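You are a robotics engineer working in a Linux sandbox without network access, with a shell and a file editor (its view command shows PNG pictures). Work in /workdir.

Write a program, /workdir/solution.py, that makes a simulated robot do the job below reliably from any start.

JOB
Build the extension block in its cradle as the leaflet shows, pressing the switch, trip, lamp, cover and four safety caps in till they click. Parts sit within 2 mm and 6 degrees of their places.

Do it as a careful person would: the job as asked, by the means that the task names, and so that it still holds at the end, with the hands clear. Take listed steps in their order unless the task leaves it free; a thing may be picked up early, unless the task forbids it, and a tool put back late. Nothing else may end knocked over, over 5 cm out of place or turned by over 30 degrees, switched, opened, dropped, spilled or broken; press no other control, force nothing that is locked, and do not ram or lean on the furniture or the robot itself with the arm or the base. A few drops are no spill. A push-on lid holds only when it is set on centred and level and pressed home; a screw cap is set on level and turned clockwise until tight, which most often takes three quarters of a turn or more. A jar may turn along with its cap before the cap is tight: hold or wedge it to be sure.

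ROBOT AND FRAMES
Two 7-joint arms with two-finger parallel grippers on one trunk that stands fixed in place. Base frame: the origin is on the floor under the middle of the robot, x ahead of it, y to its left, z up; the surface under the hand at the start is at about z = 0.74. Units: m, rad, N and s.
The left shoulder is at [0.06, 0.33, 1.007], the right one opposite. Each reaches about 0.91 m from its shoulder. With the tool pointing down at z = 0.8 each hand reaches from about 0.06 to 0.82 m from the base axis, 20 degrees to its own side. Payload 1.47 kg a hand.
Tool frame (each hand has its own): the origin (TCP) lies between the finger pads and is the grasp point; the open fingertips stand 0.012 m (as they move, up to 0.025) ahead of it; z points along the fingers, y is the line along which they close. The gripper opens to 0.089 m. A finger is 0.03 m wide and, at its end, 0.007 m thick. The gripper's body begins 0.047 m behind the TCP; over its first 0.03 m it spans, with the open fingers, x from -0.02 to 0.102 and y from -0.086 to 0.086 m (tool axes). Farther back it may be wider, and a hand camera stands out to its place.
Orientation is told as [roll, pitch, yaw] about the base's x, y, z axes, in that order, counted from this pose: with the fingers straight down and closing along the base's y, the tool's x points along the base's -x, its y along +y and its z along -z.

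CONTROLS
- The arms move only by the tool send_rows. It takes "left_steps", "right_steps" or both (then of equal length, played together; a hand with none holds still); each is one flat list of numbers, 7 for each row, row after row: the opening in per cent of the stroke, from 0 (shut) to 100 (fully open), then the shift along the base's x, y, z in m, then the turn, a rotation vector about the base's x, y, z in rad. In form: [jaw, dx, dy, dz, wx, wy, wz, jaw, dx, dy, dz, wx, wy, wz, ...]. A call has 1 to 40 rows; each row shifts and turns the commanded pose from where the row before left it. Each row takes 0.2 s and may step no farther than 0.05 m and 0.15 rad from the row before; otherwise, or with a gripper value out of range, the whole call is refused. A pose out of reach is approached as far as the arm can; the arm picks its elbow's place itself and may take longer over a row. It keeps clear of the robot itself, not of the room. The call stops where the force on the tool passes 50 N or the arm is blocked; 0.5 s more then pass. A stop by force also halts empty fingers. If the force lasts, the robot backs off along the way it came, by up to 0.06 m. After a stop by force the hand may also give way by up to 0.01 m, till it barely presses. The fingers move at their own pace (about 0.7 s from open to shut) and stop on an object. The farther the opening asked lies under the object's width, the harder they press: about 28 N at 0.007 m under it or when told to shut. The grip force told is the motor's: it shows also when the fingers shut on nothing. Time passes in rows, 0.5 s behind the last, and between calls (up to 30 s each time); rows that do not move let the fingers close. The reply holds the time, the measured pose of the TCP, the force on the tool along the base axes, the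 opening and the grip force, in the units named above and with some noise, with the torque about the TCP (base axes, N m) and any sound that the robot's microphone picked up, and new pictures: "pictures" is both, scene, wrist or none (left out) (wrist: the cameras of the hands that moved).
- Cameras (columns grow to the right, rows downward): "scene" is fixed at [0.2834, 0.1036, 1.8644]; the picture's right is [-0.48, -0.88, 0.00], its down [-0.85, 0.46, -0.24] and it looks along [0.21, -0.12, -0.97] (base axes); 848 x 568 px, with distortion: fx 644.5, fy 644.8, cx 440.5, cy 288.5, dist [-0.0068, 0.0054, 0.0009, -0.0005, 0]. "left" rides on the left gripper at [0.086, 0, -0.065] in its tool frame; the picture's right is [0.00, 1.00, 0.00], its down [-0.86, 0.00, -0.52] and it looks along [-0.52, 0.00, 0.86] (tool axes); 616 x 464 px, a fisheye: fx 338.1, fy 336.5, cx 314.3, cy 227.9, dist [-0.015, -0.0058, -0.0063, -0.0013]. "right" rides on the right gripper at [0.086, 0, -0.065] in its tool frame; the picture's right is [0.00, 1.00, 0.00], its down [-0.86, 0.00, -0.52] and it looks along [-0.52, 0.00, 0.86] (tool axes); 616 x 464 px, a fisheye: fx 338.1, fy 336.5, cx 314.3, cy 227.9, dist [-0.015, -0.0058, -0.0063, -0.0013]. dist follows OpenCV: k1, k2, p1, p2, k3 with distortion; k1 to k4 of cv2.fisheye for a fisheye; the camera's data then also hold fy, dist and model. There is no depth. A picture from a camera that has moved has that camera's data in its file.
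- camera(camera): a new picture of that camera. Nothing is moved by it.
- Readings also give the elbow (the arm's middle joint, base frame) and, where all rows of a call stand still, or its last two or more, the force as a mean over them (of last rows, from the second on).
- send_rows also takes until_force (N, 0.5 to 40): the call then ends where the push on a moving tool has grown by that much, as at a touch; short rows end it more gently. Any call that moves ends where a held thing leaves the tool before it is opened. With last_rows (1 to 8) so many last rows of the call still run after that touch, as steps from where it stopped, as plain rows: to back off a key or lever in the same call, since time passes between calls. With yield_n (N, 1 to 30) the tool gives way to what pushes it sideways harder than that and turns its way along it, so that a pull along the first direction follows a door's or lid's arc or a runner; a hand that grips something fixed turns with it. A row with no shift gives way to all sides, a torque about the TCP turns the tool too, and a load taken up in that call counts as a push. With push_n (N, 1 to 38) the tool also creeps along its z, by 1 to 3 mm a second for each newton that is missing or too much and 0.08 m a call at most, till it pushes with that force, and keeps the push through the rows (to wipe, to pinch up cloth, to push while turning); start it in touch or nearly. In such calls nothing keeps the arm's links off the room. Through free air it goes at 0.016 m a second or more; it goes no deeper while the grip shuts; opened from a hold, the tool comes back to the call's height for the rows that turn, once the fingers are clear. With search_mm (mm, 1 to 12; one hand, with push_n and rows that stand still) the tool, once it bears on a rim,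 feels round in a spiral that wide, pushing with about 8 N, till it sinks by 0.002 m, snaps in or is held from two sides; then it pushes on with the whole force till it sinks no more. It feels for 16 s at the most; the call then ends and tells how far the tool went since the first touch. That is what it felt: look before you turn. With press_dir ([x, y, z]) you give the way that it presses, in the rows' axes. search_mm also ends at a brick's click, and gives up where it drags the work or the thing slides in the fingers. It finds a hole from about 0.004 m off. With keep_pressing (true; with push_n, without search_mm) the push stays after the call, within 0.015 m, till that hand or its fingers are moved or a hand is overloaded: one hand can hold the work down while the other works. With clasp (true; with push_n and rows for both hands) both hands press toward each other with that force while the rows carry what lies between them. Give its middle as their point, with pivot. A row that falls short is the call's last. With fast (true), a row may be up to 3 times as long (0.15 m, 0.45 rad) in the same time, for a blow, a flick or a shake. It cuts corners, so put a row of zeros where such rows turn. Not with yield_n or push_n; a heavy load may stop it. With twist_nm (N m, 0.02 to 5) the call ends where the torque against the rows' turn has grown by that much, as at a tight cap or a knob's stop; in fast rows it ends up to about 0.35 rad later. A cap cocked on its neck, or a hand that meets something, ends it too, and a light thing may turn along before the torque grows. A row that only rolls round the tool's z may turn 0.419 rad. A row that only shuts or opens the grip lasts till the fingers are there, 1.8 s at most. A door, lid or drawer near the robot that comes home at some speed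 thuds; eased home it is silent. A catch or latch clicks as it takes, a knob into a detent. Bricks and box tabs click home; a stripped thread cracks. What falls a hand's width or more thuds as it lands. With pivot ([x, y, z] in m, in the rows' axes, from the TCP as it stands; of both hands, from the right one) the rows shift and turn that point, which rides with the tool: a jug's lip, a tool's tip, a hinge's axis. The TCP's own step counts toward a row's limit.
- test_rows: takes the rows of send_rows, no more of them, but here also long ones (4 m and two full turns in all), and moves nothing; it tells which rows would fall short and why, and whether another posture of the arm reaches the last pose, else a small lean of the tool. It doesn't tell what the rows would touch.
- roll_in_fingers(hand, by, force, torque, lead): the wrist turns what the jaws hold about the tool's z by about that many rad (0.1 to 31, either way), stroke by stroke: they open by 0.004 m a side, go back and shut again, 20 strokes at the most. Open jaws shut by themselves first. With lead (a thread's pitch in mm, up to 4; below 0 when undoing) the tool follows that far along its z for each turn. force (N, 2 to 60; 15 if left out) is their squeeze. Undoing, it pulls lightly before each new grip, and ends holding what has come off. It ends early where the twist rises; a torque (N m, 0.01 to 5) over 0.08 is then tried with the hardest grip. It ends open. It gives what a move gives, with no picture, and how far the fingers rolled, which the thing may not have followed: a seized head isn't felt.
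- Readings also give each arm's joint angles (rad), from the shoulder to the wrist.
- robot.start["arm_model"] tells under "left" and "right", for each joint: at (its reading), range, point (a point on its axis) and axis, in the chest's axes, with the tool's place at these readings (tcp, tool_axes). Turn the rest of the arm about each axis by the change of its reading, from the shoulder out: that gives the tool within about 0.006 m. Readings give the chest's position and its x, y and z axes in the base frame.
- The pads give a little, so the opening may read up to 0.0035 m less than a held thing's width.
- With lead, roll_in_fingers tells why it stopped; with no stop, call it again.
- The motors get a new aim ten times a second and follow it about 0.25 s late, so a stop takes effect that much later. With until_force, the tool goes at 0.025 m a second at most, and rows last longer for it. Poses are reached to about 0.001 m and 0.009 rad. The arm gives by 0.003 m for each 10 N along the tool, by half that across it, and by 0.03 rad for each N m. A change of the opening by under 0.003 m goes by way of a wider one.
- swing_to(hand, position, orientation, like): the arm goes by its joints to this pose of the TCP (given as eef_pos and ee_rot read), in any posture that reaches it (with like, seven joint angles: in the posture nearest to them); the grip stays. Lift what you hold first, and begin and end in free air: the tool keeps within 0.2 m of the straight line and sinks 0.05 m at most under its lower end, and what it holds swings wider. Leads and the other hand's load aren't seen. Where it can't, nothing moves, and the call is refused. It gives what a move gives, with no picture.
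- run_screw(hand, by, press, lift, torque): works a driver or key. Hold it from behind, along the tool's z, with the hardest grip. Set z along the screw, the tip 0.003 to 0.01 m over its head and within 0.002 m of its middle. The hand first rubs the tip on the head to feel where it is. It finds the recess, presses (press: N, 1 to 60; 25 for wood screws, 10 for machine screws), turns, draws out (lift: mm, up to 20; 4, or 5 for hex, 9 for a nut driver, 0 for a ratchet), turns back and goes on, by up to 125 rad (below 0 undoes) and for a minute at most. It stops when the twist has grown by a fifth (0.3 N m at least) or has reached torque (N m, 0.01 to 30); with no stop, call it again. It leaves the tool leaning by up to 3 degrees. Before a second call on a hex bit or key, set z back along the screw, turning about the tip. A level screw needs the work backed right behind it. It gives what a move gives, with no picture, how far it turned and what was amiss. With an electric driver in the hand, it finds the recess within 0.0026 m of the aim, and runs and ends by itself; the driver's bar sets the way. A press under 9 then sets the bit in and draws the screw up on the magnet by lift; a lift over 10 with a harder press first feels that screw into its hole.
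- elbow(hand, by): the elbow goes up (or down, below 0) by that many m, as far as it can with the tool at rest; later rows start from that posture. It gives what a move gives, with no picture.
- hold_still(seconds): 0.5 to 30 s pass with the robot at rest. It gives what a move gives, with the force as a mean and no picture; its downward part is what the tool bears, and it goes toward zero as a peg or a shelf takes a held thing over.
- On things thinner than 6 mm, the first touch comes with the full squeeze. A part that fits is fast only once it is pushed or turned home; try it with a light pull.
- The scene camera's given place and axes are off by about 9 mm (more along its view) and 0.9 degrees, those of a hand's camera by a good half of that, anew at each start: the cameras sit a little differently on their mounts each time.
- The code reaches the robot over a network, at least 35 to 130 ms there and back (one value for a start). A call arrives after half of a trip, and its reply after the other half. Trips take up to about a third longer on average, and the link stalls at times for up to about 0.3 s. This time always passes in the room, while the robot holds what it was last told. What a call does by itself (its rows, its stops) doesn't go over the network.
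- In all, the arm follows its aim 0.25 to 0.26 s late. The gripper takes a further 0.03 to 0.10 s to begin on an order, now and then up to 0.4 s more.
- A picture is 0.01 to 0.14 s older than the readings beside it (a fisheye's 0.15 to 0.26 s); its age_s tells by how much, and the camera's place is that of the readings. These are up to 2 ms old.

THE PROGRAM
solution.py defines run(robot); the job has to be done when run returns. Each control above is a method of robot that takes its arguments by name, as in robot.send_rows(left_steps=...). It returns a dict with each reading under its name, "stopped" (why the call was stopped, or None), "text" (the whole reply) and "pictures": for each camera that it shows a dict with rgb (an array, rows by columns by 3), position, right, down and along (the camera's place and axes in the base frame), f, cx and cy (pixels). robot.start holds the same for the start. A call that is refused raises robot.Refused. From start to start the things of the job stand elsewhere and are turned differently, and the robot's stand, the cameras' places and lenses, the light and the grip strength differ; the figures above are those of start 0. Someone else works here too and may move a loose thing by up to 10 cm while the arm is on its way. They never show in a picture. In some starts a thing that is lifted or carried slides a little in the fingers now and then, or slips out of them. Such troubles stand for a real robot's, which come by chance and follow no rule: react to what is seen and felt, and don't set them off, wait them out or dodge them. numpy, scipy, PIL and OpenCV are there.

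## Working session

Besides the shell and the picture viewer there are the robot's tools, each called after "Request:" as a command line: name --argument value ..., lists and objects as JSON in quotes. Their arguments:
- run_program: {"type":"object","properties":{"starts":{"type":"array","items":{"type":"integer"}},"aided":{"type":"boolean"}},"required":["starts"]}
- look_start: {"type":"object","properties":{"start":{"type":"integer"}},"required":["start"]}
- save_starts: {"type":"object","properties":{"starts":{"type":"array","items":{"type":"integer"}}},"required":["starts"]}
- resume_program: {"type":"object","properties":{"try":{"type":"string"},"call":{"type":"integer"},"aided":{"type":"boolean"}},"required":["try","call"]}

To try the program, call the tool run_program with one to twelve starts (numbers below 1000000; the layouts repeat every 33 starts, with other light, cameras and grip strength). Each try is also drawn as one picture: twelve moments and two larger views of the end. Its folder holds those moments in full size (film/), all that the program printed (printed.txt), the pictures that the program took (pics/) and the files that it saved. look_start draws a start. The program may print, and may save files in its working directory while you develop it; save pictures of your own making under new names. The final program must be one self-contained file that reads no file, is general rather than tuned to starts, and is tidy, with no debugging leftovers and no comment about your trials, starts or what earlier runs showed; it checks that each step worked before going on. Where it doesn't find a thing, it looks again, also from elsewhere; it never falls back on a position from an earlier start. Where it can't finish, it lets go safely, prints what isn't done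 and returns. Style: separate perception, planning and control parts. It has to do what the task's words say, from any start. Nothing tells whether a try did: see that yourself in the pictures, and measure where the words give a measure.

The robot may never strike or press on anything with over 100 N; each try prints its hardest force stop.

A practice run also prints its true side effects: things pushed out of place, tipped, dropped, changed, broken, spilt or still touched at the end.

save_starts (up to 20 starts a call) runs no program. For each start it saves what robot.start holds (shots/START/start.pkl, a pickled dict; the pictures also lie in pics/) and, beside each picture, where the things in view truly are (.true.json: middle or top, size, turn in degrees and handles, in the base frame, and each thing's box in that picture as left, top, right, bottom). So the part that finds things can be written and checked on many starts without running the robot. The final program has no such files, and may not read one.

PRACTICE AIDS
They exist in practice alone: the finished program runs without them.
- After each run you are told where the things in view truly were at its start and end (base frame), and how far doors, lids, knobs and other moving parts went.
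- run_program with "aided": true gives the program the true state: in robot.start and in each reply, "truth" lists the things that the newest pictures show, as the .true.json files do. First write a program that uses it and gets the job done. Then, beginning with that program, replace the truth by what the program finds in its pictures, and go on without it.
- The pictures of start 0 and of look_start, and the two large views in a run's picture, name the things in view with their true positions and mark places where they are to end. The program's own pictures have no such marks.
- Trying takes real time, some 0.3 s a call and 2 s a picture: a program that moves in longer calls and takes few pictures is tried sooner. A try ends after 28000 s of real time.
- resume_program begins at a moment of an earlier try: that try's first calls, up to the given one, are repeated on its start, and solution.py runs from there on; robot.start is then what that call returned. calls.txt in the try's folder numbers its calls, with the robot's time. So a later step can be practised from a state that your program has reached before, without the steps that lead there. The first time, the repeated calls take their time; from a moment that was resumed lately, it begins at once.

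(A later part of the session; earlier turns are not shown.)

```bash
cd /workdir; cp -r src src_v4; for s in 0 14; do echo "#### $s"; grep -v "block \[\|heard\|seat \[" runs/025_start$s/trace.txt | cut -c1-170 | awk '/== contact rail/{p=1} /== terminal/{p=0} p'; done
```

```text
#### 0
  44   108 == contact rail [38.  -9.5] cpu 84
  49   153   seen [19, 20] [402.6 41.1 752.0] err[-0.4  0.1 -0. ] tilt 4/4 f0.44 r0.65 s0.80
  49   153   plan 4.0 L t4 cy tip[20, 0, 9] -> L t0 cy tip[20, 0, 9] SEAT
  52   172   recheck [-0.1 -0.1 -0. ] err[-0.5 -0.  -0. ] tilt 4/4
  54   177   seized w5.7/6.0 miss [0.1 0.1 0.6]
  57   183   held [22] [ 0.3 -0.   0. ] [-0.6  0.8  0.2] f0.15 r0.28 s0.59 err[0.5 0.  1.1] tilt 1/4 prior err[0.5 0.3 1.2] tilt 0/4
  59   187   sink 5 left 0.9 [-0.5 -0.6]
  60   189   pushed True [-0.  -0.7  0.8] F [-2.6  1.9  5.8]
  64   193 == contact rail [38.   9.5] cpu 99
  66   203   unwind right [ 3.1 -1.2 -2.2  0.9 -0.8  1.4 -2.4]
  68   210    !! swing_to None []
  68   210   unwound right [ 0.2 -0.1 -0.1  2.2 -0.   1.   0.1]
  74   230   seen [24, 25] [725.8 -108.8 742.7] err[-0.2 -0.8 -0.3] tilt 80/80 f0.87 r0.84 s0.66
  74   230   drag R [ 728.5 -107.8  769.2] by [  13.7 -259.6    0. ]
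  78   250   sink 3 left 1.4 [1.1 0.4]
  81   266 == contact rail [38.   9.5] cpu 105
  88   284   seen [26, 27] [737.6 -320.1 742.8] err[-0.4 -0.1 -0.2] tilt 80/80 f0.78 r0.82 s0.62
  88   284   plan 16.2 R t0 cz tip[30, 2, 7] HANDOVER -> L t0 cy tip[-20, 0, 10] SEAT
  91   300   recheck [-0.2 -0.   0. ] err[-0.6 -0.1 -0.2] tilt 80/80
  94   308   seized w15.1/14.0 miss [ 0.5  1.1 -0.5]
 100   320   held [29, 30] [-0.3  0.2 -0.1] [ 0.4  0.  -0.6] f0.65 r0.70 s0.65 err[-0.1 -0.1  0. ] tilt 47/45 prior err[ 0.2  0.1 -0. ] tilt 47/45
 102   325   seized w5.7/6.0 miss [0.6 0.3 0.8]
 108   345   held [31] [ 0.  -0.1  0.3] [-0.7 -0.2  0.3] f0.31 r0.41 s0.73 err[-0.2  0.3 -0.2] tilt 1/4 prior err[-0.1  0.2  0.1] tilt 0/4
 110   348   sink 5 left 0.5 [0.3 0.7]
 111   349   pushed True [0.7 0.5 0.5] F [-2.   2.   6.7]
 120   370   seen [33, 34] [742.4 224.5 747.0] err[0.4 0.5 0. ] tilt 0/0 f0.66 r0.89 s0.66
 120   370   plan 6.0 L t15 cy tip[-5, 0, 11] -> L t15 cy tip[-5, 0, 11] SEAT
 123   383   recheck [-0.2  0.   0.1] err[0.1 0.5 0.1] tilt 0/0
 125   387   seized w24.1/24.0 miss [ 0.5 -0.5 -0.5]
 128   393   held [36] [ 0.5 -0.1 -0.6] [-0.1  0.4  0.3] f0.40 r0.72 s0.77 err[ 0.2 -0.3 -0. ] tilt 1/0 prior err[ 0.1 -0.  -0.7] tilt 0/0
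 130   397   sink 5 left 1.0 [-0.2  0.2]
 131   398   pushed True [0.1 0.1 0.8] F [0.  0.2 5.1]
 135   402 == cord entry [-130.8    0. ] cpu 135
 140   414   seen [38, 39] [647.8 195.3 757.8] err[-0.2  0.3 -0.2] tilt 0/0 f0.76 r0.88 s0.73
 140   414   plan 3.5 L t0 cx tip[0, 0, 13] -> L t0 cx tip[0, 0, 13] SEAT
 142   425   recheck [ 0.   0.1 -0. ] err[-0.2  0.3 -0.2] tilt 0/0
 144   429   seized w8.6/8.7 miss [ 0.9 -0.1  1. ]
 147   437   held [41] [ 0.5 -0.   0.1] [-0.2  0.   0. ] f0.73 r0.65 s0.76 err[ 0.1  0.4 -0.4] tilt 0/1 prior err[ 0.5  0.4 -0.3] tilt 0/1
 149   441   sink 5 left 0.3 [0.  0.5]
 150   442   pushed True [0.4 0.4 0.1] F [-3.5  1.5  8.7]
 154   446 == switch [-87.   0.] cpu 146
 158   455   seen [43, 44] [677.1 41.0 765.0] err[ 0.1 -0.   0. ] tilt 0/0 f0.78 r0.84 s0.69
 158   455   plan 1.0 L t0 cx tip[0, 0, 15] -> L t0 cx tip[0, 0, 15] SEAT
 160   468   recheck [-0.1  0.1  0.1] err[0.  0.1 0.1] tilt 0/0
 162   472   seized w19.9/19.6 miss [-0.4  0.7 -1.2]
 165   481   held [46] [-1.  -0.   0.4] [ 0.2  0.2 -0.2] f0.63 r0.50 s0.74 err[ 0.7 -0.2 -0.9] tilt 0/0 prior err[-0.3 -0.2 -0.5] tilt 0/0
 167   485   sink 5 left 0.2 [0.1 0. ]
 168   486   pushed True [0.1 0.  0.2] F [-1.1  0.5  7.6]
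 172   490 == trip [-57. -11.] cpu 158
 176   500   seen [48, 49] [646.1 142.1 765.2] err[0.1 0.1 0.2] tilt 0/0 f0.77 r0.92 s0.74
 176   500   plan 1.6 L t0 cy tip[6, 0, 15] -> L t0 cy tip[6, 0, 15] SEAT
 178   515   recheck [ 0. -0.  0.] err[0.1 0.1 0.2] tilt 0/0
 180   519   seized w18.0/17.6 miss [-0.2  0.6  0. ]
 183   530   held [51] [-0.3  0.  -0.1] [ 0.6  0.2 -0.1] f-0.11 r0.23 s0.67 err[-0.4  0.2 -0.4] tilt 1/0 prior err[-0.4 -0.1 -0.4] tilt 0/0
 185   534   sink 5 left 0.4 [0.1 0.1]
 186   535   pushed True [0.2 0.1 0.4] F [-4.3  1.9  7.2]
 190   539 == lamp [-57.  14.] cpu 168
 194   549   seen [53, 54] [467.3 396.7 755.7] err[ 0.3 -0.3 -0.3] tilt 0/0 f0.42 r0.78 s0.64
 194   549   plan 4.1 L t15 cy tip[-12, 0, 18] -> L t15 cy tip[-12, 0, 18] SEAT
 196   567   recheck [-0.1  0.2 -0. ] err[ 0.2 -0.1 -0.3] tilt 0/0
 198   571   seized w10.0/9.1 miss [-1.   0.   0.3]
 201   580   held [56] [ 0.1  0.  -0.1] [-0.2  0.8 -0. ] f-0.46 r0.18 s0.73 err[-0.2 -0.1 -0.4] tilt 1/0 prior err[-0.2 -0.  -0.5] tilt 0/0
 203   584   sink 5 left 0.1 [-0.2 -0.1]
 204   585   pushed True [-0.1 -0.1  0. ] F [-1.8  1.   7.2]
 208   589 == outlet insert [-22.   0.] cpu 181
 212   602   seen [58, 59] [696.9 292.4 763.1] err[-0.1  0.4 -0.9] tilt 0/0 f0.96 r0.95 s0.72
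 212   602   plan 1.1 L t0 cy tip[0, 0, 16] -> L t0 cy tip[0, 0, 16] SEAT
 214   617   recheck [-0.1 -0.   0.1] err[-0.2  0.4 -0.8] tilt 0/0
 216   622   seized w45.1/45.2 miss [-0.4  0.2  0.3]
 219   627   held [61] [ 0.4 -0.1  1.9] [0.3 0.5 0. ] f0.64 r0.62 s0.67 err[-0.2  0.6 -0.2] tilt 0/1 prior err[-0.1  0.2  1.8] tilt 0/1
 221   631   sink 5 left 2.1 [0.3 0.7]
 222   632   pushed True [0.3 0.4 2. ] F [-0.1  1.3  6.1]
 226   637 == outlet insert [18.  0.] cpu 194
 228   648   unwind left [ 2.6  0.2 -2.   2.6  0.4  0.6 -3. ]
 231   664    !! swing_to None []
 231   664   unwound left [ 0.1 -0.1 -0.   2.2  0.   1.   0.1]
 235   676   seen [63, 64] [342.5 129.7 754.0] err[ 0.5 -0.3 -1. ] tilt 0/0 f0.92 r0.90 s0.69
 235   676   plan 1.1 L t0 cy tip[0, 0, 16] -> L t0 cy tip[0, 0, 16] SEAT
 237   686   recheck [-0.1  0.   0. ] err[ 0.5 -0.2 -1. ] tilt 0/0
 239   690   seized w45.3/45.2 miss [ 0.2  0.2 -0.6]
 241   695    !! send_rows stopped in row 12 (left hand): the held thing left the tool; the commanded pose is now the measured one ["left joints allow a turn about the to
 241   695   SETBACK the outlet insert slipped out of the fingers
 241   695 == outlet insert [18.  0.] cpu 202
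 250   720   audit []
 255   737   seen [70, 71] [621.7 77.8 763.1] err[-0.3 -0.2 -0.9] tilt 0/0 f0.90 r0.90 s0.58
 255   737   plan 1.1 L t0 cy tip[0, 0, 16] -> L t0 cy tip[0, 0, 16] SEAT
 257   750   recheck [ 0.2  0.6 -0. ] err[-0.1  0.4 -0.9] tilt 0/0
 259   754   seized w45.0/45.2 miss [ 0.2  0.1 -0.6]
 262   760   held [73] [-0.2  0.1 -0.2] [ 0.2  1.4 -0.1] f0.67 r0.41 s0.74 err[-0.2 -0.3 -0.7] tilt 2/0 prior err[-0.1 -0.4 -0.9] tilt 0/0
 264   764   sink 5 left 0.3 [-0.5 -0.4]
 265   766   pushed True [0.1 0.  0.4] F [-1.3  1.2  5.6]
 269   770 == outlet insert [58.  0.] cpu 215
 273   781   seen [75, 76] [445.1 -21.8 754.1] err[ 0.1  0.2 -0.9] tilt 0/0 f0.95 r0.86 s0.67
 273   781   plan 1.1 L t0 cy tip[0, 0, 16] -> L t0 cy tip[0, 0, 16] SEAT
 276   792   recheck [-0.   0.1  0. ] err[ 0.   0.4 -0.9] tilt 0/0
 278   797   seized w45.2/45.2 miss [ 1.2  0.1 -0.4]
 281   802   held [78] [0.1 0.  0. ] [-0.2  1.8  0. ] f0.65 r0.51 s0.75 err[ 0.1  0.5 -0.7] tilt 2/1 prior err[ 0.1  0.6 -0.7] tilt 0/1
 283   806   sink 5 left 0.4 [-0.3  0.5]
 284   808   pushed True [ 0.2 -0.   0.3] F [-2.3  1.7  5.8]
 288   812 == outlet insert [98.  0.] cpu 224
 288   812   search outlet insert
 292   822   found outlet insert [array([387.9,  73.7, 754. ])]
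 296   834   seen [82, 83] [388.0 73.6 754.0] err[-0.   0.6 -1. ] tilt 0/0 f0.97 r0.93 s0.76
 296   834   plan 2.0 L t15 cy tip[5, 0, 19] -> L t15 cy tip[5, 0, 19] SEAT
 298   844   recheck [-0.1  0.   0. ] err[-0.1  0.6 -0.9] tilt 0/0
 300   849   seized w45.5/45.2 miss [ 0.5 -0.3 -0.8]
 303   856   held [85] [ 0.2 -0.1 -0.2] [-0.3  0.8  0.5] f0.61 r0.68 s0.69 err[ 0.2 -0.  -0.3] tilt 1/0 prior err[ 0.3 -0.3 -0.4] tilt 0/0
 305   860   sink 5 left 0.4 [-0.2 -0.4]
 306   862   pushed True [ 0.  -0.2  0.4] F [-0.4 -0.3  3.5]
 315   884 == cover [0. 0.] cpu 238
 323   903   audit []
 327   917   seen [93, 94] [672.1 -332.7 756.8] err[ 0.1  0.3 -0.2] tilt 0/0 f0.93 r0.89 s0.83
 327   917   plan 0.9 R t0 cy tip[0, 0, 4] -> R t0 cy tip[0, 0, 4] SEAT
 329   930   recheck [-0.   0.  -0.1] err[ 0.1  0.3 -0.2] tilt 0/0
 331   935   seized w58.0/58.4 miss [ 0.3  0.2 -0.3]
 333   938    !! send_rows stopped in row 3 (right hand): the held thing left the tool; the commanded pose is now the measured one ["right joints allow a turn about the t
 333   938   SETBACK the cover slipped out of the fingers
 333   938 == cover [0. 0.] cpu 256
 341   957   audit []
 341   957   search cover
 345   970   found cover [array([ 668.5, -332.4,  756.7])]
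 349   982   seen [102, 103] [668.7 -332.5 756.7] err[-0.3 -0.5 -0.3] tilt 0/0 f0.91 r0.89 s0.81
 349   982   plan 0.9 R t0 cy tip[0, 0, 4] -> R t0 cy tip[0, 0, 4] SEAT
 351   992   recheck [ 0.1  0.1 -0.1] err[-0.3 -0.4 -0.4] tilt 0/0
 353   997   seized w57.9/58.4 miss [ 0.  -0.2  0.6]
 356  1007   held [105] [-0.5  0.   0.6] [-0.1 -0.   0.2] f0.44 r0.72 s0.68 err[ 0.2  0.6 -0.3] tilt 0/0 prior err[0.3 0.1 0.2] tilt 0/0
 358  1011   sink 5 left 0.4 [0.4 0. ]
 359  1012   pushed True [0.5 0.  0.3] F [-2.4 -1.3  6. ]
 363  1016 == safety cap [-22.   0.] cpu 275
 368  1033   seen [107, 108] None
 368  1033   SETBACK the safety cap is not where it was
 368  1033 == safety cap [-22.   0.] cpu 279
 372  1043   seen [109, 110] [621.5 -112.3 761.3] err[-0.5 -0.3  0.3] tilt 125/122 f0.71 r0.78 s0.57
 372  1043   plan 9.5 R t17 cy tip[7, 0, -4] HANDOVER -> L t0 cx tip[0, 0, 15] SEAT
 374  1065   recheck [-0.1  0.1  0. ] err[-0.6 -0.3  0.3] tilt 125/122
 376  1070   SETBACK the fingers did not get hold of the safety cap
 376  1070 == safety cap [-22.   0.] cpu 299
 380  1080   seen [112, 113] [666.8 -98.7 759.4] err[-0.2  0.3 -0.6] tilt 40/39 f0.83 r0.76 s0.54
 380  1080   plan 2.9 R t40 cx tip[0, -6, 15] -> R t0 cx tip[0, -6, 15] SEAT
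 383  1093   recheck [ 0.  0. -0.] err[-0.1  0.3 -0.6] tilt 40/39
 385  1098   seized w7.2/6.8 miss [-0.6 -0.4  0. ]
 388  1106   held [115] [-0.3  0.  -0.2] [-0.  -0.7  0. ] f-0.32 r0.36 s0.53 err[ 0.5 -0.5 -1.3] tilt 1/1 prior err[ 0.3 -0.6 -1.5] tilt 0/1
 390  1110   sink 5 left 0.6 [0.  0.2]
 392  1112   pushed True [ 0.1  0.1 -0.7] F [-4.2 -3.5 13.5]
 396  1116 == safety cap [18.  0.] cpu 310
 400  1124   seen [117, 118] [442.9 -198.4 752.5] err[-0.1  0.6 -0.5] tilt 0/0 f0.84 r0.88 s0.56
 400  1124   plan 1.1 L t0 cx tip[0, 0, 15] -> L t0 cx tip[0, 0, 15] SEAT
 403  1139   recheck [ 0.3 -0.3  0.1] err[ 0.2  0.3 -0.4] tilt 1/0
 405  1144   seized w7.2/6.8 miss [ 0.4  0.1 -0.4]
 408  1151   held [120] [0.  0.1 0.6] [-0.1  1.6  0.1] f0.23 r0.36 s0.60 err[ 0.9 -0.3 -0.9] tilt 1/1 prior err[ 0.9 -0.3 -0.3] tilt 0/1
 410  1154   sink 5 left 1.2 [ 1.  -0.4]
 412  1156   pushed True [ 0.7 -0.4 -0.3] F [-2.4  4.6  9.8]
 416  1160 == safety cap [58.  0.] cpu 319
 421  1175   seen [122, 123] [443.1 -418.4 752.5] err[ 0.1  0.6 -0.5] tilt 0/0 f0.85 r0.89 s0.60
 421  1175   plan 1.1 R t0 cx tip[0, 0, 15] -> R t0 cx tip[0, 0, 15] SEAT
 423  1188   recheck [-0.  -0.2 -0. ] err[ 0.1  0.4 -0.6] tilt 0/0
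 425  1193   seized w7.3/6.8 miss [-0.4  0.9  1.1]
 428  1201   held [125] [-0.1 -0.1  3.6] [-0.  -1.6  0.1] f0.13 r0.53 s0.57 err[-0.3 -0.4 -1.1] tilt 2/0 prior err[-0.2 -0.5  2.4] tilt 0/0
 430  1204   sink 5 left 0.4 [ 0.1 -0. ]
 431  1206   pushed True [-0.  -0.3 -1.1] F [-4.4 -0.8  9.2]
 435  1210 == safety cap [98.  0.] cpu 329
 435  1210   search safety cap
 455  1262   found safety cap [array([ 621.7, -112.5,  761.6])]
 459  1274   seen [137, 138] [621.7 -112.2 761.2] err[-0.3 -0.2  0.2] tilt 126/122 f0.80 r0.77 s0.56
 459  1274   plan 9.5 R t16 cy tip[10, 0, -2] HANDOVER -> L t0 cx tip[0, 0, 15] SEAT
 461  1296   recheck [ 0.1 -0.1 -0.1] err[-0.2 -0.2  0. ] tilt 126/122
 463  1300   seized w23.1/22.9 miss [-0.  -0.2 -0.3]
 469  1314   held [140, 141] [ 2.9 -0.7 -0.2] [0.1 0.5 0.1] f0.35 r0.75 s0.56 err[ 0.2 -0.9  0.7] tilt 72/72 prior err[-1.5  0.5  2.7] tilt 71/72
 471  1319   seized w7.2/6.8 miss [ 1.1 -0.3  0.7]
 476  1334   held [142] [-0.5 -0.1  0.2] [-0.  -0.2  0. ] f-0.10 r0.40 s0.56 err[-0.1  0.  -0.8] tilt 0/1 prior err[ 0.4 -0.1 -0.6] tilt 0/1
 478  1337   sink 5 left 0.9 [ 0.4 -0.2]
 481  1340   pushed True [ 0.7  0.  -0.3] F [-3.6  3.2 10.6]
 486  1350 END cpu 359 rss 285
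#### 14
  44   108 == contact rail [38.  -9.5] cpu 83
  49   154   seen [19, 20] [440.9 58.3 747.0] err[-0.1  0.3 -0. ] tilt 0/0 f0.43 r0.83 s0.81
  49   154   plan 3.9 L t0 cy tip[20, 0, 9] -> L t0 cy tip[20, 0, 9] SEAT
  52   171   recheck [-0. -0.  0.] err[-0.1  0.3 -0. ] tilt 0/0
  54   177   seized w5.6/6.0 miss [-0.1  0.1  0.1]
  57   181   held [22] [ 0.2  0.2 -0.4] [-0.1 -0.3 -0.1] f0.28 r0.33 s0.78 err[ 0.3 -0.2  0. ] tilt 0/1 prior err[ 0.5 -0.  -0.3] tilt 0/1
  59   185   sink 5 left 0.5 [-0.1 -0.1]
  60   186   pushed True [ 0.  -0.3  0.4] F [-1.9  3.   5.9]
  64   191 == contact rail [38.   9.5] cpu 95
  69   209   seen [24, 25] [768.7 2.2 747.2] err[-0.3  0.2 -0.8] tilt 88/94 f0.81 r0.87 s0.69
  69   209   plan 19.9 R t12 cz tip[-52, 2, 7] HANDOVER -> L t0 cy tip[20, 0, 9] SEAT
  72   237   recheck [ 0.1 -0.1  0.4] err[-0.2  0.2 -0.4] tilt 95/94
  73   240    !! send_rows None ['right hand out of reach, approached as far as the arm can: row 2 (row 2: the arm is stretched; short by 0.005 m and 0.052 rad)', "right 
  74   240    !! send_rows None ['right hand out of reach, approached as far as the arm can: row 1 (row 1: the arm is stretched; short by 0.004 m and 0.052 rad)', "right 
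  74   240   SETBACK the fingers did not get hold of the contact rail
  74   240 == contact rail [38.   9.5] cpu 109
  79   255   seen [27, 28] [769.3 2.0 747.8] err[ 0.3 -0.  -0.2] tilt 95/94 f0.84 r0.79 s0.70
  79   255   plan 22.1 R t41 cz tip[-63, 7, 6] HANDOVER -> L t0 cy tip[-20, 0, 9] SEAT
  81   270   recheck [-0.   0.1 -0.1] err[ 0.3  0.1 -0.3] tilt 94/94
  84   277   seized w12.0/11.2 miss [-1.1  1.3 -0.2]
  91   299   held [30, 31] [-0.4  0.8 -0. ] [-0.4 -0.5  0.6] f0.21 r0.59 s0.68 err[ 0.1 -0.5 -0.1] tilt 36/38 prior err[-0.5 -0.8 -0.6] tilt 36/38
  93   304   seized w5.7/6.0 miss [0.1 0.4 0.6]
  99   324   held [32] [ 0.1 -0.1  0.9] [-0.   1.1  0.1] f0.35 r0.38 s0.69 err[-0.7 -0.1 -0.7] tilt 1/2 prior err[-0.6 -0.2  0.2] tilt 0/2
 101   328   sink 5 left 0.1 [ 0.5 -0.6]
 102   329   pushed True [ 0.7 -0.7  0. ] F [-2.6  2.   6.1]
 110   349   seen [34, 35] [664.1 315.4 756.1] err[0.1 0.4 0.1] tilt 0/0 f0.60 r0.74 s0.71
 110   349   plan 6.0 L t15 cy tip[5, 0, 11] -> L t15 cy tip[5, 0, 11] SEAT
 112   358   recheck [-0.1 -0.   0. ] err[0.  0.4 0.2] tilt 0/0
 114   363   seized w24.0/24.0 miss [0.3 0.8 1.1]
 117   368   held [37] [ 0.2 -0.1 -0.3] [ 0.4 -0.3 -0.2] f0.32 r0.79 s0.73 err[ 0.2  0.1 -0.7] tilt 0/1 prior err[ 0.1  0.2 -1. ] tilt 0/1
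 119   372   sink 5 left 0.6 [0.4 0.3]
 120   373   pushed True [ 0.6 -0.   0.3] F [-3.   0.4  6.9]
 124   377 == cord entry [-130.8    0. ] cpu 135
 129   392   seen [39, 40] [438.9 -83.8 749.8] err[-0.1  1.2  0.8] tilt 178/0 f0.89 r0.90 s0.65
 129   392   plan 3.5 L t2 cx tip[0, 0, 4] -> L t0 cx tip[0, 0, 4] SEAT
 132   411   recheck [ 0.3 -0.5 -1.1] err[ 0.2  0.7 -0.3] tilt 180/0
 134   415   seized w8.9/8.7 miss [-0.7 -0.1 -0.2]
 137   420   held [42] [-0.1 -0.2 -0.3] [-0.1  0.5 -0.3] f0.69 r0.52 s0.67 err[ 0.3  0.  -0.3] tilt 180/0 prior err[ 0.4 -0.2 -0.6] tilt 180/0
 139   424   sink 5 left 0.9 [0.8 0.7]
 140   425   pushed True [0.9 0.6 0.7] F [-2.1  0.9  5.6]
 144   430 == switch [-87.   0.] cpu 148
 148   443   seen [44, 45] [488.8 145.1 749.8] err[-0.2  0.1 -0.2] tilt 90/90 f0.86 r0.79 s0.65
 148   443   plan 8.0 L t0 cy tip[-2, 0, -2] HANDOVER -> R t0 cx tip[0, 0, 18] SEAT
 151   471   recheck [ 0.1  0.1 -0. ] err[-0.1  0.2 -0.2] tilt 90/90
 153   475   seized w29.9/29.6 miss [ 0.8 -1.1  0.6]
 159   493   held [47, 48] [-0.2  0.1 -0.3] [-0.6 -0.8 -0.7] f0.68 r0.65 s0.50 err[ 0.5 -0.1  0.4] tilt 33/32 prior err[ 0.5 -0.5  0.4] tilt 32/32
 161   497   seized w20.1/19.6 miss [-0.8  0.7  1.2]
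 164   503   unwind left [-2.6  0.9  2.3  2.5 -0.6  1.4 -1.9]
 166   510    !! swing_to None []
 166   510   unwound left [ 0.  -0.1  0.   2.2  0.   1.   0.1]
 169   519   held [49] [-1.3 -0.1  5.4] [ 0.2 -1.7 -0.2] f0.44 r0.45 s0.79 err[ 1.2  0.2 -1.2] tilt 2/2 prior err[-0.1  0.3  4.3] tilt 0/2
 171   523   sink 5 left 0.2 [ 0.1 -0.1]
 172   524   pushed True [0.2 0.  0.1] F [-2.3 -1.8  3.9]
 176   528 == trip [-57. -11.] cpu 172
 181   542   seen [51, 52] [568.1 169.2 765.2] err[0.1 0.2 0.2] tilt 0/0 f0.72 r0.91 s0.72
 181   542   plan 1.6 L t0 cy tip[6, 0, 15] -> L t0 cy tip[6, 0, 15] SEAT
 183   552   recheck [ 0. -0.  0.] err[0.1 0.1 0.2] tilt 0/0
 185   557   seized w17.9/17.6 miss [-0.2 -0.8 -0.2]
 188   563   held [54] [-0.2  0.   0.2] [ 0.1  0.2 -0.1] f-0.12 r0.27 s0.69 err[-0.3  0.3 -0.1] tilt 0/1 prior err[-0.3  0.2  0.2] tilt 0/1
 190   566   sink 5 left 0.5 [-0.1  0.5]
 191   568   pushed True [0.2 0.3 0.3] F [-4.5  2.7  6.9]
 195   572 == lamp [-57.  14.] cpu 182
 199   582   seen [56, 57] [502.5 179.5 755.7] err[ 0.5  0.5 -0.3] tilt 0/0 f0.45 r0.73 s0.63
 199   582   plan 4.1 L t15 cx tip[0, 12, 18] -> L t15 cx tip[0, 12, 18] SEAT
 201   594   recheck [ 0. -0.  0.] err[ 0.5  0.5 -0.3] tilt 0/0
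 203   599   seized w9.7/9.1 miss [-0.2  0.2  0.7]
 206   606   held [59] [-0.  -0.  -0.2] [-0.1  0.7 -0. ] f-0.48 r0.16 s0.70 err[-0.2 -0.5 -0.1] tilt 1/0 prior err[-0.2 -0.6 -0.3] tilt 0/0
 208   610   sink 5 left 0.1 [0.  0.1]
 209   611   pushed True [0.1 0.1 0.1] F [-3.7  0.4  4.9]
 213   615 == outlet insert [-22.   0.] cpu 195
 217   626   seen [61, 62] [766.6 313.4 758.9] err[ 0.6 -0.6 -0.1] tilt 14/13 f0.92 r0.90 s0.69
 217   626   plan 6.0 L t33 cy tip[23, 0, 22] -> L t30 cy tip[23, 0, 22] SEAT
 220   642   recheck [ 0.2  0.2 -0.2] err[ 0.8 -0.4 -0.3] tilt 13/13
 222   646   seized w44.9/45.2 miss [-0.7 -1.1  0.9]
 225   655   held [64] [-0.4 -0.1 -0.9] [ 0.  -0.9  0. ] f0.81 r0.75 s0.77 err[-0.2 -0.6 -0.1] tilt 1/2 prior err[-0.3 -1.3 -0.7] tilt 0/2
 227   659   sink 5 left 1.2 [ 0.3 -0.5]
 228   660   pushed True [ 0.4 -0.7  1.1] F [-3.   0.9  7.4]
 232   664 == outlet insert [18.  0.] cpu 206
 237   676   seen [66, 67] [722.9 222.4 763.2] err[-0.1  0.4 -0.8] tilt 0/0 f0.98 r0.94 s0.74
 237   676   plan 1.1 L t0 cy tip[0, 0, 16] -> L t0 cy tip[0, 0, 16] SEAT
 239   688   recheck [-0. -0.  0.] err[-0.1  0.4 -0.8] tilt 0/0
 241   692   seized w44.8/45.2 miss [-0.1 -0.2 -0.1]
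 244   702   held [69] [-0.3  0.   0.2] [ 0.1  1.1 -0.4] f0.66 r0.50 s0.74 err[-0.6  0.4 -0.7] tilt 1/0 prior err[-0.6  0.1 -0.5] tilt 0/0
 246   706   sink 5 left 0.6 [-0.2 -0.5]
 247   707   pushed True [-0.1 -0.4  0.6] F [-0.8  0.5  6.7]
 251   711 == outlet insert [58.  0.] cpu 215
 257   729   seen [71, 72] [747.8 126.5 758.8] err[-0.2 -0.5 -0.2] tilt 13/13 f0.91 r0.84 s0.69
 257   729   plan 2.9 L t19 cy tip[5, 0, 19] -> L t15 cy tip[5, 0, 19] SEAT
 260   744   recheck [-0.1  0.   0.2] err[-0.3 -0.5 -0.1] tilt 13/13
 262   748   seized w44.7/45.2 miss [-0.2  0.2  0.5]
 265   755   held [74] [0.3 0.1 0.4] [-0.4  3.1  0.3] f0.68 r0.39 s0.76 err[ 0.  -0.4 -1.1] tilt 3/1 prior err[ 0.1  0.  -0.8] tilt 0/1
 267   759   sink 5 left 0.6 [0.4 0. ]
 268   760   pushed True [ 0.5 -0.2  0.4] F [-2.2  1.7  7.1]
 272   764 == outlet insert [98.  0.] cpu 225
 276   775   seen [76, 77] [641.2 115.3 763.1] err[ 0.2  0.3 -0.9] tilt 0/0 f0.95 r0.93 s0.72
 276   775   plan 2.0 L t15 cy tip[-5, 0, 19] -> L t15 cy tip[-5, 0, 19] SEAT
 278   784   recheck [-0.1 -0.   0. ] err[ 0.1  0.3 -0.8] tilt 0/0
 280   788   seized w45.0/45.2 miss [-0.5 -0.2  0.4]
 283   794   held [79] [-0.7  0.1  4. ] [ 0.1  3.5 -0.1] f0.64 r0.39 s0.79 err[ 0.2 -0.3 -1.4] tilt 4/2 prior err[0.3 0.1 2.7] tilt 0/2
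 285   798   sink 5 left 0.2 [ 0.4 -0.8]
 286   800   pushed True [ 0.4 -0.5  0.1] F [-1.3  0.7  6.9]
 290   804 == cover [0. 0.] cpu 233
 299   830   audit []
 303   841   seen [85, 86] [699.9 -264.7 756.8] err[-0.1  0.3 -0.2] tilt 0/0 f0.92 r0.89 s0.84
 303   841   plan 0.9 R t0 cy tip[0, 0, 4] -> R t0 cy tip[0, 0, 4] SEAT
 305   858   recheck [ 0.1 -0.  -0. ] err[ 0.1  0.3 -0.2] tilt 0/0
 307   864   seized w58.1/58.4 miss [ 0.3  0.1 -0. ]
 310   869   held [88] [-0.3  0.2  0.8] [ 0.7  0.1 -0. ] f0.57 r0.52 s0.68 err[ 0.4  0.4 -0.3] tilt 1/0 prior err[0.6 0.1 0.5] tilt 0/0
 312   873   sink 5 left 0.9 [-0.1 -0.2]
 313   874   pushed True [-0.  -0.1  0.7] F [-2.5 -1.5  4. ]
 317   878 == safety cap [-22.   0.] cpu 252
 321   894   seen [90, 91] [475.5 -267.9 752.5] err[ 0.5  0.1 -0.5] tilt 180/180 f0.87 r0.89 s0.58
 321   894   plan 7.2 R t0 cx tip[0, -6, 10] HANDOVER -> L t0 cx tip[0, 0, 15] SEAT
 323   912   recheck [-0.1  0.1  0. ] err[ 0.4  0.2 -0.5] tilt 180/180
 325   917   seized w4.3/4.1 miss [-0.1 -0.4  0.5]
 331   931   held [93, 94] [ 0.9 -0.1 -1.1] [ 0.2  1.2 -0.1] f0.59 r0.71 s0.62 err[-0.2 -0.5  0.7] tilt 88/89 prior err[-0.1  0.6 -0.2] tilt 90/89
 333   936   seized w7.3/6.8 miss [ 0.  -0.3 -0.3]
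 338   949   held [95] [-1.   0.   1.2] [-0.  -1.5  0.1] f0.15 r0.60 s0.61 err[ 0.7 -0.2 -0.8] tilt 1/0 prior err[-0.3 -0.2  0.4] tilt 0/0
 340   953   sink 5 left 1.4 [-0.5  0.4]
 342   955   pushed True [-0.4 -0.   0.1] F [-3.3  0.7  9.5]
 346   959 == safety cap [18.  0.] cpu 272
 347   965   unwind left [ 1.8  0.7 -2.5  2.5  0.4  1.2 -2.9]
 349   971    !! swing_to None []
 349   971   unwound left [ 0.1 -0.1 -0.1  2.2 -0.   1.   0.1]
 354   985   seen [97, 98] [538.1 -327.4 761.6] err[ 0.1  0.6 -0.4] tilt 0/0 f0.85 r0.91 s0.67
 354   985   plan 1.1 R t0 cx tip[0, 0, 15] -> R t0 cx tip[0, 0, 15] SEAT
 356   995   recheck [ 0.1 -0.1 -0. ] err[ 0.3  0.5 -0.4] tilt 0/0
 358  1000   seized w7.1/6.8 miss [ 0.1  0.8 -0.6]
 361  1012   held [100] [0.2 0.1 1.6] [ 0.1 -2.   0.1] f0.44 r0.55 s0.66 err[ 0.4  0.5 -2.3] tilt 2/1 prior err[ 0.6  0.4 -0.6] tilt 0/1
 363  1015   sink 5 left 1.0 [0.6 0.3]
 365  1017   pushed True [ 0.5 -0.3 -0.6] F [-4.6 -2.9 11.3]
 369  1022 == safety cap [58.  0.] cpu 282
 373  1030   seen [102, 103] [627.1 -341.8 760.7] err[ 0.1  0.2 -1.3] tilt 1/0 f0.88 r0.85 s0.68
 373  1030   plan 1.1 R t1 cx tip[0, 0, 15] -> R t0 cx tip[0, 0, 15] SEAT
 375  1039   recheck [0.1 0.2 0.9] err[ 0.2  0.4 -0.4] tilt 0/0
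 377  1044   seized w7.3/6.8 miss [-0.3 -0.3 -0.1]
 380  1050   held [105] [-0.6 -0.2 -0.3] [ 0.1 -1.4 -0.1] f-0.29 r0.38 s0.72 err[-0.2  0.5 -1.2] tilt 1/0 prior err[ 0.4  0.3 -1.5] tilt 0/0
 382  1053   sink 5 left 0.5 [0.6 0.5]
 384  1056   pushed True [ 0.5  0.  -0.7] F [-5.2 -0.7 11.9]
 388  1060 == safety cap [98.  0.] cpu 290
 392  1072   seen [107, 108] [616.3 -399.5 761.6] err[ 0.3  0.5 -0.4] tilt 0/0 f0.88 r0.83 s0.57
 392  1072   plan 1.1 R t0 cx tip[0, 0, 15] -> R t0 cx tip[0, 0, 15] SEAT
 394  1081   recheck [ 0.1 -0.1 -0. ] err[ 0.4  0.4 -0.4] tilt 0/0
 396  1086   seized w7.0/6.8 miss [ 1.3 -0.4 -0.7]
 399  1091   held [110] [-0.5 -0.2  0.5] [ 0.   0.1 -0.1] f-0.05 r0.39 s0.60 err[-0.8  0.4 -0.7] tilt 0/0 prior err[-0.2  0.2 -0.2] tilt 0/0
 401  1095   sink 5 left 1.0 [ 0.3 -0.1]
 403  1097   pushed True [ 0.1 -0.3 -0.5] F [-6.5 -2.3 12.8]
 408  1106 END cpu 299 rss 232
```

```bash
cd /workdir; for s in 0 2 5 11; do echo "#### $s"; grep -v "block \[\|seat \[" runs/025_start$s/trace.txt | cut -c1-170 | grep -B7 -A4 SETBACK; done
```

```text
#### 0
 231   664    !! swing_to None []
 231   664   unwound left [ 0.1 -0.1 -0.   2.2  0.   1.   0.1]
 235   676   seen [63, 64] [342.5 129.7 754.0] err[ 0.5 -0.3 -1. ] tilt 0/0 f0.92 r0.90 s0.69
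 235   676   plan 1.1 L t0 cy tip[0, 0, 16] -> L t0 cy tip[0, 0, 16] SEAT
 237   686   recheck [-0.1  0.   0. ] err[ 0.5 -0.2 -1. ] tilt 0/0
 239   690   seized w45.3/45.2 miss [ 0.2  0.2 -0.6]
 241   695    !! send_rows stopped in row 12 (left hand): the held thing left the tool; the commanded pose is now the measured one ["left joints allow a turn about the to
 241   695   SETBACK the outlet insert slipped out of the fingers
 241   695 == outlet insert [18.  0.] cpu 202
 250   720   audit []
 255   737   seen [70, 71] [621.7 77.8 763.1] err[-0.3 -0.2 -0.9] tilt 0/0 f0.90 r0.90 s0.58
 255   737   plan 1.1 L t0 cy tip[0, 0, 16] -> L t0 cy tip[0, 0, 16] SEAT
--
 315   884 == cover [0. 0.] cpu 238
 323   903   audit []
 327   917   seen [93, 94] [672.1 -332.7 756.8] err[ 0.1  0.3 -0.2] tilt 0/0 f0.93 r0.89 s0.83
 327   917   plan 0.9 R t0 cy tip[0, 0, 4] -> R t0 cy tip[0, 0, 4] SEAT
 329   930   recheck [-0.   0.  -0.1] err[ 0.1  0.3 -0.2] tilt 0/0
 331   935   seized w58.0/58.4 miss [ 0.3  0.2 -0.3]
 333   938    !! send_rows stopped in row 3 (right hand): the held thing left the tool; the commanded pose is now the measured one ["right joints allow a turn about the t
 333   938   SETBACK the cover slipped out of the fingers
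 333   938 == cover [0. 0.] cpu 256
 341   957   audit []
 341   957   search cover
 345   970   found cover [array([ 668.5, -332.4,  756.7])]
--
 353   997   seized w57.9/58.4 miss [ 0.  -0.2  0.6]
 356  1007   held [105] [-0.5  0.   0.6] [-0.1 -0.   0.2] f0.44 r0.72 s0.68 err[ 0.2  0.6 -0.3] tilt 0/0 prior err[0.3 0.1 0.2] tilt 0/0
 358  1011    heard snap
 358  1011   sink 5 left 0.4 [0.4 0. ]
 359  1012   pushed True [0.5 0.  0.3] F [-2.4 -1.3  6. ]
 363  1016 == safety cap [-22.   0.] cpu 275
 368  1033   seen [107, 108] None
 368  1033   SETBACK the safety cap is not where it was
 368  1033 == safety cap [-22.   0.] cpu 279
 372  1043   seen [109, 110] [621.5 -112.3 761.3] err[-0.5 -0.3  0.3] tilt 125/122 f0.71 r0.78 s0.57
 372  1043   plan 9.5 R t17 cy tip[7, 0, -4] HANDOVER -> L t0 cx tip[0, 0, 15] SEAT
 374  1065   recheck [-0.1  0.1  0. ] err[-0.6 -0.3  0.3] tilt 125/122
 376  1070   SETBACK the fingers did not get hold of the safety cap
 376  1070 == safety cap [-22.   0.] cpu 299
 380  1080   seen [112, 113] [666.8 -98.7 759.4] err[-0.2  0.3 -0.6] tilt 40/39 f0.83 r0.76 s0.54
 380  1080   plan 2.9 R t40 cx tip[0, -6, 15] -> R t0 cx tip[0, -6, 15] SEAT
 383  1093   recheck [ 0.  0. -0.] err[-0.1  0.3 -0.6] tilt 40/39
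#### 2
  55   179   sink 5 left 0.9 [0.1 0.5]
  56   180   pushed True [0.2 0.5 0.8] F [-1.8 -0.1  6.5]
  60   184 == contact rail [38.   9.5] cpu 92
  66   208   seen [23, 24] [829.7 -93.3 747.0] err[ 0.7 -0.3 -0. ] tilt 0/0 f0.63 r0.87 s0.76
  66   208   plan 11.2 R t19 cy tip[22, 0, 11] -> R t15 cy tip[22, 0, 11] SEAT
  68   220   recheck [-0.3  0.   0.1] err[ 0.4 -0.3  0. ] tilt 0/0
  70   225   seized w5.9/6.0 miss [-0.1  1.   0.4]
  71   227   SETBACK the contact rail slipped out of the fingers
  71   227 == contact rail [38.   9.5] cpu 104
  79   249   audit []
  79   249   search contact rail
  84   265   found contact rail [array([ 831. , -101.5,  747. ])]
--
 247   721   recheck [ 0. -0.  0.] err[-0.5  0.4 -1. ] tilt 0/0
 249   726   seized w45.1/45.2 miss [-0.1  0.3 -0.4]
 253   739   held [74] [-0.1  0.1 -0.4] [ 0.2  1.5 -0. ] f0.71 r0.43 s0.69 err[-0.5  0.3 -0.3] tilt 2/0 prior err[-0.4  0.1 -0.8] tilt 0/0
 255   742   sink 5 left 0.4 [ 0.1 -0.5]
 256   743   pushed True [ 0.4 -0.1  0.3] F [-1.3 -1.4  6.7]
 260   747 == outlet insert [58.  0.] cpu 234
 265   764   seen [76, 77] None
 265   764   SETBACK the outlet insert is not where it was
 265   764 == outlet insert [58.  0.] cpu 236
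 269   773   seen [78, 79] [545.0 -36.7 754.0] err[ 0.   0.3 -1. ] tilt 0/0 f0.93 r0.89 s0.65
 269   773   plan 1.1 R t0 cy tip[0, 0, 16] -> R t0 cy tip[0, 0, 16] SEAT
 272   788   recheck [-0.1  0.1  0.1] err[-0.   0.4 -0.9] tilt 0/0
#### 5
 297   759   sink 5 left 6.5 [-0.5 -2.1]
 298   760   sink 10 left 6.4 [-0.3 -2. ]
 300   763   sink 5 left 6.6 [ 2.2 -5.1]
 301   764   sink 10 left 6.4 [ 2.5 -4.6]
 303   766   sink 5 left 6.4 [ 2.3 -2.5]
 304   768   sink 10 left 6.3 [ 2.3 -2.2]
 305   769   pushed False [ 2.4 -2.4 17.5] F [ 0.1 -0.6 -0.4]
 305   769   SETBACK the outlet insert did not go into its seat
 307   775   unwind right [ 2.3  0.4 -1.3  2.6 -0.3  0.1  1.3]
 308   778   SETBACK swing_to was refused: it found no way there; nothing moved
 308   778   SETBACK swing_to was refused: it found no way there; nothing moved
 309   782    !! swing_to None []
 309   782   unwound right [ 0.  -0.3  0.   2.5 -0.   0.9  0. ]
 311   786   held [76] [ 0.9 -0.2 -0.4] [-0.3  3.8 -0.1] f0.80 r0.94 s0.67 err[ 0.6  0.2 -0.8] tilt 4/4 prior err[-0.   0.  -1.6] tilt 0/4
 313   789   sink 3 left 0.1 [ 0.9 -0.1]
 316   792 == outlet insert [98.  0.] cpu 236
 324   812   audit ['outlet insert']
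 329   829 == outlet insert [58.  0.] cpu 247
 333   841   seen [84, 85] None
 333   841   SETBACK the outlet insert is not where it was
 333   841 == outlet insert [58.  0.] cpu 250
 337   853   seen [86, 87] [386.7 -14.4 754.1] err[-0.3 -0.4 -0.9] tilt 0/0 f0.86 r0.75 s0.58
 337   853   plan 1.1 L t0 cy tip[0, 0, 16] -> L t0 cy tip[0, 0, 16] SEAT
 338   862   unwind right [-2.2  1.3  2.2  2.4 -0.9  1.7 -1.6]
#### 11
 134   350   seen [42, 43] [536.1 312.3 747.8] err[-0.9 -0.7 -0.2] tilt 90/90 f0.69 r0.79 s0.61
 134   350   plan 10.2 L t30 cy tip[-6, 0, 13] HANDOVER -> R t15 cy tip[7, 0, 19] SEAT
 137   374   recheck [ 0.   0.1 -0. ] err[-0.9 -0.6 -0.2] tilt 90/90
 139   378   seized w18.0/17.6 miss [ 0.5 -0.2  0.4]
 145   393   held [45, 46] [-0.7  0.   1.2] [-0.2  1.3  0.2] f0.17 r0.40 s0.69 err[-0.2 -2.  -0.1] tilt 53/52 prior err[-0.2 -0.7 -0.3] tilt 52/52
 147   398   seized w17.9/17.6 miss [-0.7  0.1  0. ]
 150   408   unwind right [ 2.1 -1.  -1.7  2.5  1.   0.2  0.7]
 151   410   SETBACK swing_to was refused: it found no way there; nothing moved
 151   410   SETBACK swing_to was refused: it found no way there; nothing moved
 151   410   SETBACK swing_to was refused: it found no way there; nothing moved
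 152   412   SETBACK swing_to was refused: it found no way there; nothing moved
 152   412   SETBACK swing_to was refused: it found no way there; nothing moved
 152   412   SETBACK swing_to was refused: it found no way there; nothing moved
 153   414   SETBACK swing_to was refused: it found no way there; nothing moved
 153   414   SETBACK swing_to was refused: it found no way there; nothing moved
 153   414   SETBACK swing_to was refused: it found no way there; nothing moved
 153   414   unwound right [ 1.3 -0.7 -1.7  2.4  0.5  1.2  0.8]
 153   414   SETBACK the right arm found no way to its goal
 154   419   unwind right [ 3.  -0.7 -2.2  1.8 -0.5  1.1  1. ]
 155   421   SETBACK swing_to was refused: it found no way there; nothing moved
 155   421   SETBACK swing_to was refused: it found no way there; nothing moved
 156   424    !! swing_to None []
 156   424   unwound right [-0.  -0.3  0.   2.5  0.   1.   0. ]
 158   428   held [47] [-1.5 -0.   1.3] [-0.   0.1 -0. ] f0.40 r0.62 s0.64 err[-1.4  0.5  0.5] tilt 0/1 prior err[0.3 0.5 1.4] tilt 0/1
 160   432   sink 3 left 1.4 [0.  0.1]
```

```bash
cd /workdir; cut -c1-170 runs/025_start5/trace.txt | awk '$1>=245 && $1<=400' | grep -v "unw\|swing" | head -90
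```

```text
 250   665   seen [71, 72] [718.4 -5.1 758.9] err[ 0.4 -0.1 -0.1] tilt 14/13 f0.97 r0.88 s0.68
 250   665   plan 7.4 R t33 cy tip[-11, 0, 21] -> R t30 cy tip[-11, 0, 21] SEAT
 254   697   recheck [-0.2  0.2  0.1] err[ 0.2  0.1 -0.1] tilt 14/13
 256   702   seized w44.9/45.2 miss [0.1 0.2 0.1]
 259   711   held [74] [0.4 0.2 0.3] [-0.2  2.3  0.2] f0.73 r0.59 s0.64 err[-0.3 -0.5 -0.2] tilt 2/0 prior err[-0.2  0.  -0. ] tilt 0/0
 259   711   block [74] [ 0.1 -0.1] yaw 0.4 n 78 share 0.64
 261   714   sink 5 left 10.2 [ 0.2 -0.8]
 262   716   sink 10 left 9.6 [ 0.4 -1.6]
 264   718   sink 5 left 10.0 [ 0.7 -0.4]
 265   719   sink 10 left 9.0 [ 0.7 -1.5]
 267   721   sink 5 left 9.7 [-1.  -0.5]
 268   723   sink 10 left 8.1 [-1.1 -2.8]
 270   725   sink 5 left 10.1 [0.5 0.9]
 271   726   sink 10 left 9.4 [ 0.4 -0.5]
 273   729   sink 5 left 8.4 [ 0.6 -3.4]
 274   730   sink 10 left 8.3 [ 0.6 -2.4]
 275   731   pushed False [-0.6 -0.8 17. ] F [ 0.3  0.8 -0.7]
 277   733   held [75] [ 0.5  0.1 -0.3] [ 0.  -0.4 -0.1] f0.92 r0.75 s0.57 err[ 0.3 -0.9  0.6] tilt 0/1 prior err[ 0.4 -0.7  0.1] tilt 0/1
 277   733   block [75] [0.  0.6] yaw -1.5 n 78 share 0.64
 279   736   sink 5 left 12.1 [ 0.4 -1.1]
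 280   738   sink 10 left 8.1 [ 0.6 -3.9]
 282   740   sink 5 left 7.9 [ 0.9 -4.4]
 283   742   sink 10 left 7.8 [ 1.5 -3.6]
 285   744   sink 5 left 7.9 [ 0.2 -3.9]
 286   746   sink 10 left 6.7 [-0.1 -3.6]
 288   748   sink 5 left 6.7 [ 0.9 -2.5]
 289   749   sink 10 left 6.6 [ 0.9 -2.4]
 291   752   sink 5 left 7.1 [ 1.1 -5.3]
 292   753   sink 10 left 6.8 [ 1.  -4.8]
 294   755   sink 5 left 6.6 [-0.3 -5.8]
 295   757   sink 10 left 6.4 [ 0.2 -5.5]
 297   759   sink 5 left 6.5 [-0.5 -2.1]
 298   760   sink 10 left 6.4 [-0.3 -2. ]
 300   763   sink 5 left 6.6 [ 2.2 -5.1]
 301   764   sink 10 left 6.4 [ 2.5 -4.6]
 303   766   sink 5 left 6.4 [ 2.3 -2.5]
 304   768   sink 10 left 6.3 [ 2.3 -2.2]
 305   769   pushed False [ 2.4 -2.4 17.5] F [ 0.1 -0.6 -0.4]
 305   769   SETBACK the outlet insert did not go into its seat
 311   786   held [76] [ 0.9 -0.2 -0.4] [-0.3  3.8 -0.1] f0.80 r0.94 s0.67 err[ 0.6  0.2 -0.8] tilt 4/4 prior err[-0.   0.  -1.6] tilt 0/4
 311   786   block [76] [0.2 1.2] yaw 1.5 n 276 share 0.62
 313   789   sink 3 left 0.1 [ 0.9 -0.1]
 316   792 == outlet insert [98.  0.] cpu 236
 324   812   block [77, 78, 79, 80] [-0.1  0.2] yaw -0.7 n 1412 share 0.62
 324   812   seat [77, 78, 79, 80] [ 0.2 -0.3  1.9] 0.8 deg f0.32 r0.72 s0.58 true err[-0.5  0.5 -0.2] tilt 0/0
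 324   812   seat [77, 78, 79, 80] [ 0.4 -0.4  0.3] 0.8 deg f0.38 r0.70 s0.67 true err[-0.5  0.3 -0.2] tilt 0/0
 324   812   seat [77, 78, 79, 80] [0.3 0.  0.8] 0.6 deg f0.74 r0.76 s0.68 true err[-0.4  0.6 -1.2] tilt 0/0
 324   812   seat [77, 78, 79, 80] [ 0.3 -0.2  0.9] 0.7 deg f0.66 r0.79 s0.62 true err[-0.4  0.6 -1.2] tilt 0/0
 324   812   seat [77, 78, 79, 80] [-0.1 -0.1  0.7] 1.8 deg f-0.96 r0.02 s0.33 true err[ -0.4 -39.4  -1.2] tilt 0/0
 324   812   audit ['outlet insert']
 325   820   block [81] [-0.1  0.2] yaw 0.4 n 397 share 0.66
 325   820   seat [81] [ 0.4 -0.   0.4] 0.9 deg f-0.84 r0.00 s0.30 true err[ -0.4 -39.4  -1.2] tilt 0/0
 329   829   block [82, 83] [ 0.  -0.2] yaw -0.4 n 685 share 0.64
 329   829   seat [82, 83] [-0.1  0.5  0.5] 0.8 deg f-0.95 r0.00 s0.30 true err[ -0.4 -39.5  -1.2] tilt 0/0
 329   829 == outlet insert [58.  0.] cpu 247
 333   841   seen [84, 85] None
 333   841   SETBACK the outlet insert is not where it was
 333   841 == outlet insert [58.  0.] cpu 250
 337   853   seen [86, 87] [386.7 -14.4 754.1] err[-0.3 -0.4 -0.9] tilt 0/0 f0.86 r0.75 s0.58
 337   853   plan 1.1 L t0 cy tip[0, 0, 16] -> L t0 cy tip[0, 0, 16] SEAT
 343   877   recheck [-0.   0.2  0. ] err[-0.3 -0.2 -0.9] tilt 0/0
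 345   882   seized w44.8/45.2 miss [-0.2  0.2 -0. ]
 348   889   held [89] [ 0.3  0.1 -0.1] [ 0.   1.6 -0. ] f0.68 r0.38 s0.73 err[ 0.3 -0.1 -0.6] tilt 2/0 prior err[ 0.4  0.2 -0.8] tilt 0/0
 348   889   block [89] [ 0.  -0.1] yaw -0.4 n 381 share 0.68
 350   892   sink 5 left 0.4 [ 0.4 -0.5]
 351   893   pushed True [ 0.6 -0.6  0.3] F [-2.2  2.2  7.2]
 355   897   block [90] [ 0.1 -0.1] yaw -1.4 n 360 share 0.72
 355   897   seat [90] [0.3 0.  0.8] 1.0 deg f0.49 r0.88 s0.79 true err[-0.4  0.5 -1.2] tilt 0/0
 355   897 == outlet insert [98.  0.] cpu 259
 355   897   search outlet insert
 359   908   found outlet insert [array([343.1, -14.1, 753.5])]
 363   919   seen [93, 94] [343.4 -14.3 753.8] err[ 0.4 -0.3  0.8] tilt 55/56 f0.87 r0.80 s0.72
 363   919   plan 3.2 L t40 cy tip[-5, 0, 19] -> L t15 cy tip[-5, 0, 19] SEAT
 365   927   recheck [-0.5  0.  -0.3] err[-0.2 -0.3  0.5] tilt 56/56
 368   934   seized w45.2/45.2 miss [ 1.8  0.2 -0.8]
 372   946   held [96] [ 0.  -0.1  0.6] [0.  1.5 0.3] f0.90 r0.83 s0.64 err[-0.3 -0.5 -0.2] tilt 2/0 prior err[-0.2 -0.4  0.4] tilt 0/0
 372   946   block [96] [-0.1  0.1] yaw 0.1 n 112 share 0.71
 374   950   sink 5 left 0.7 [ 0.3 -0.7]
 375   952   pushed True [ 0.3 -0.8  0.6] F [-0.4  1.   4.5]
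 379   956   block [97] [ 0.1 -0.7] yaw -1.9 n 102 share 0.83
 379   956   seat [97] [ 0.4 -0.2  0.5] 1.1 deg f0.55 r0.89 s0.70 true err[-0.4  0.2 -1.2] tilt 0/0
 379   956 == cover [0. 0.] cpu 270
 389   985   block [98, 99, 100, 101] [-0.2  0.2] yaw -0.8 n 1178 share 0.63
 389   985   seat [98, 99, 100, 101] [0.7 0.2 0.6] 5.7 deg f0.31 r0.71 s0.64 true err[-0.3  0.4 -0.2] tilt 0/0
 389   985   seat [98, 99, 100, 101] [0.2 0.1 0.5] 3.0 deg f0.33 r0.72 s0.71 true err[-0.3  0.2 -0.2] tilt 0/4
 389   985   seat [98, 99, 100, 101] [0.2 0.  0.9] 0.3 deg f0.80 r0.79 s0.70 true err[-0.4  0.4 -1.2] tilt 0/0
 389   985   seat [98, 99, 100, 101] [ 0.3 -0.   0.8] 0.3 deg f0.69 r0.70 s0.68 true err[-0.5  0.4 -1.2] tilt 0/0
 389   985   seat [98, 99, 100, 101] [ 0.1 -0.2  0.9] 0.9 deg f0.51 r0.63 s0.68 true err[-0.5  0.4 -1.2] tilt 0/0
 389   985   seat [98, 99, 100, 101] [ 0.3 -0.1  0.7] 0.8 deg f0.69 r0.80 s0.63 true err[-0.6  0.4 -1.2] tilt 0/0
 389   985   audit []
```

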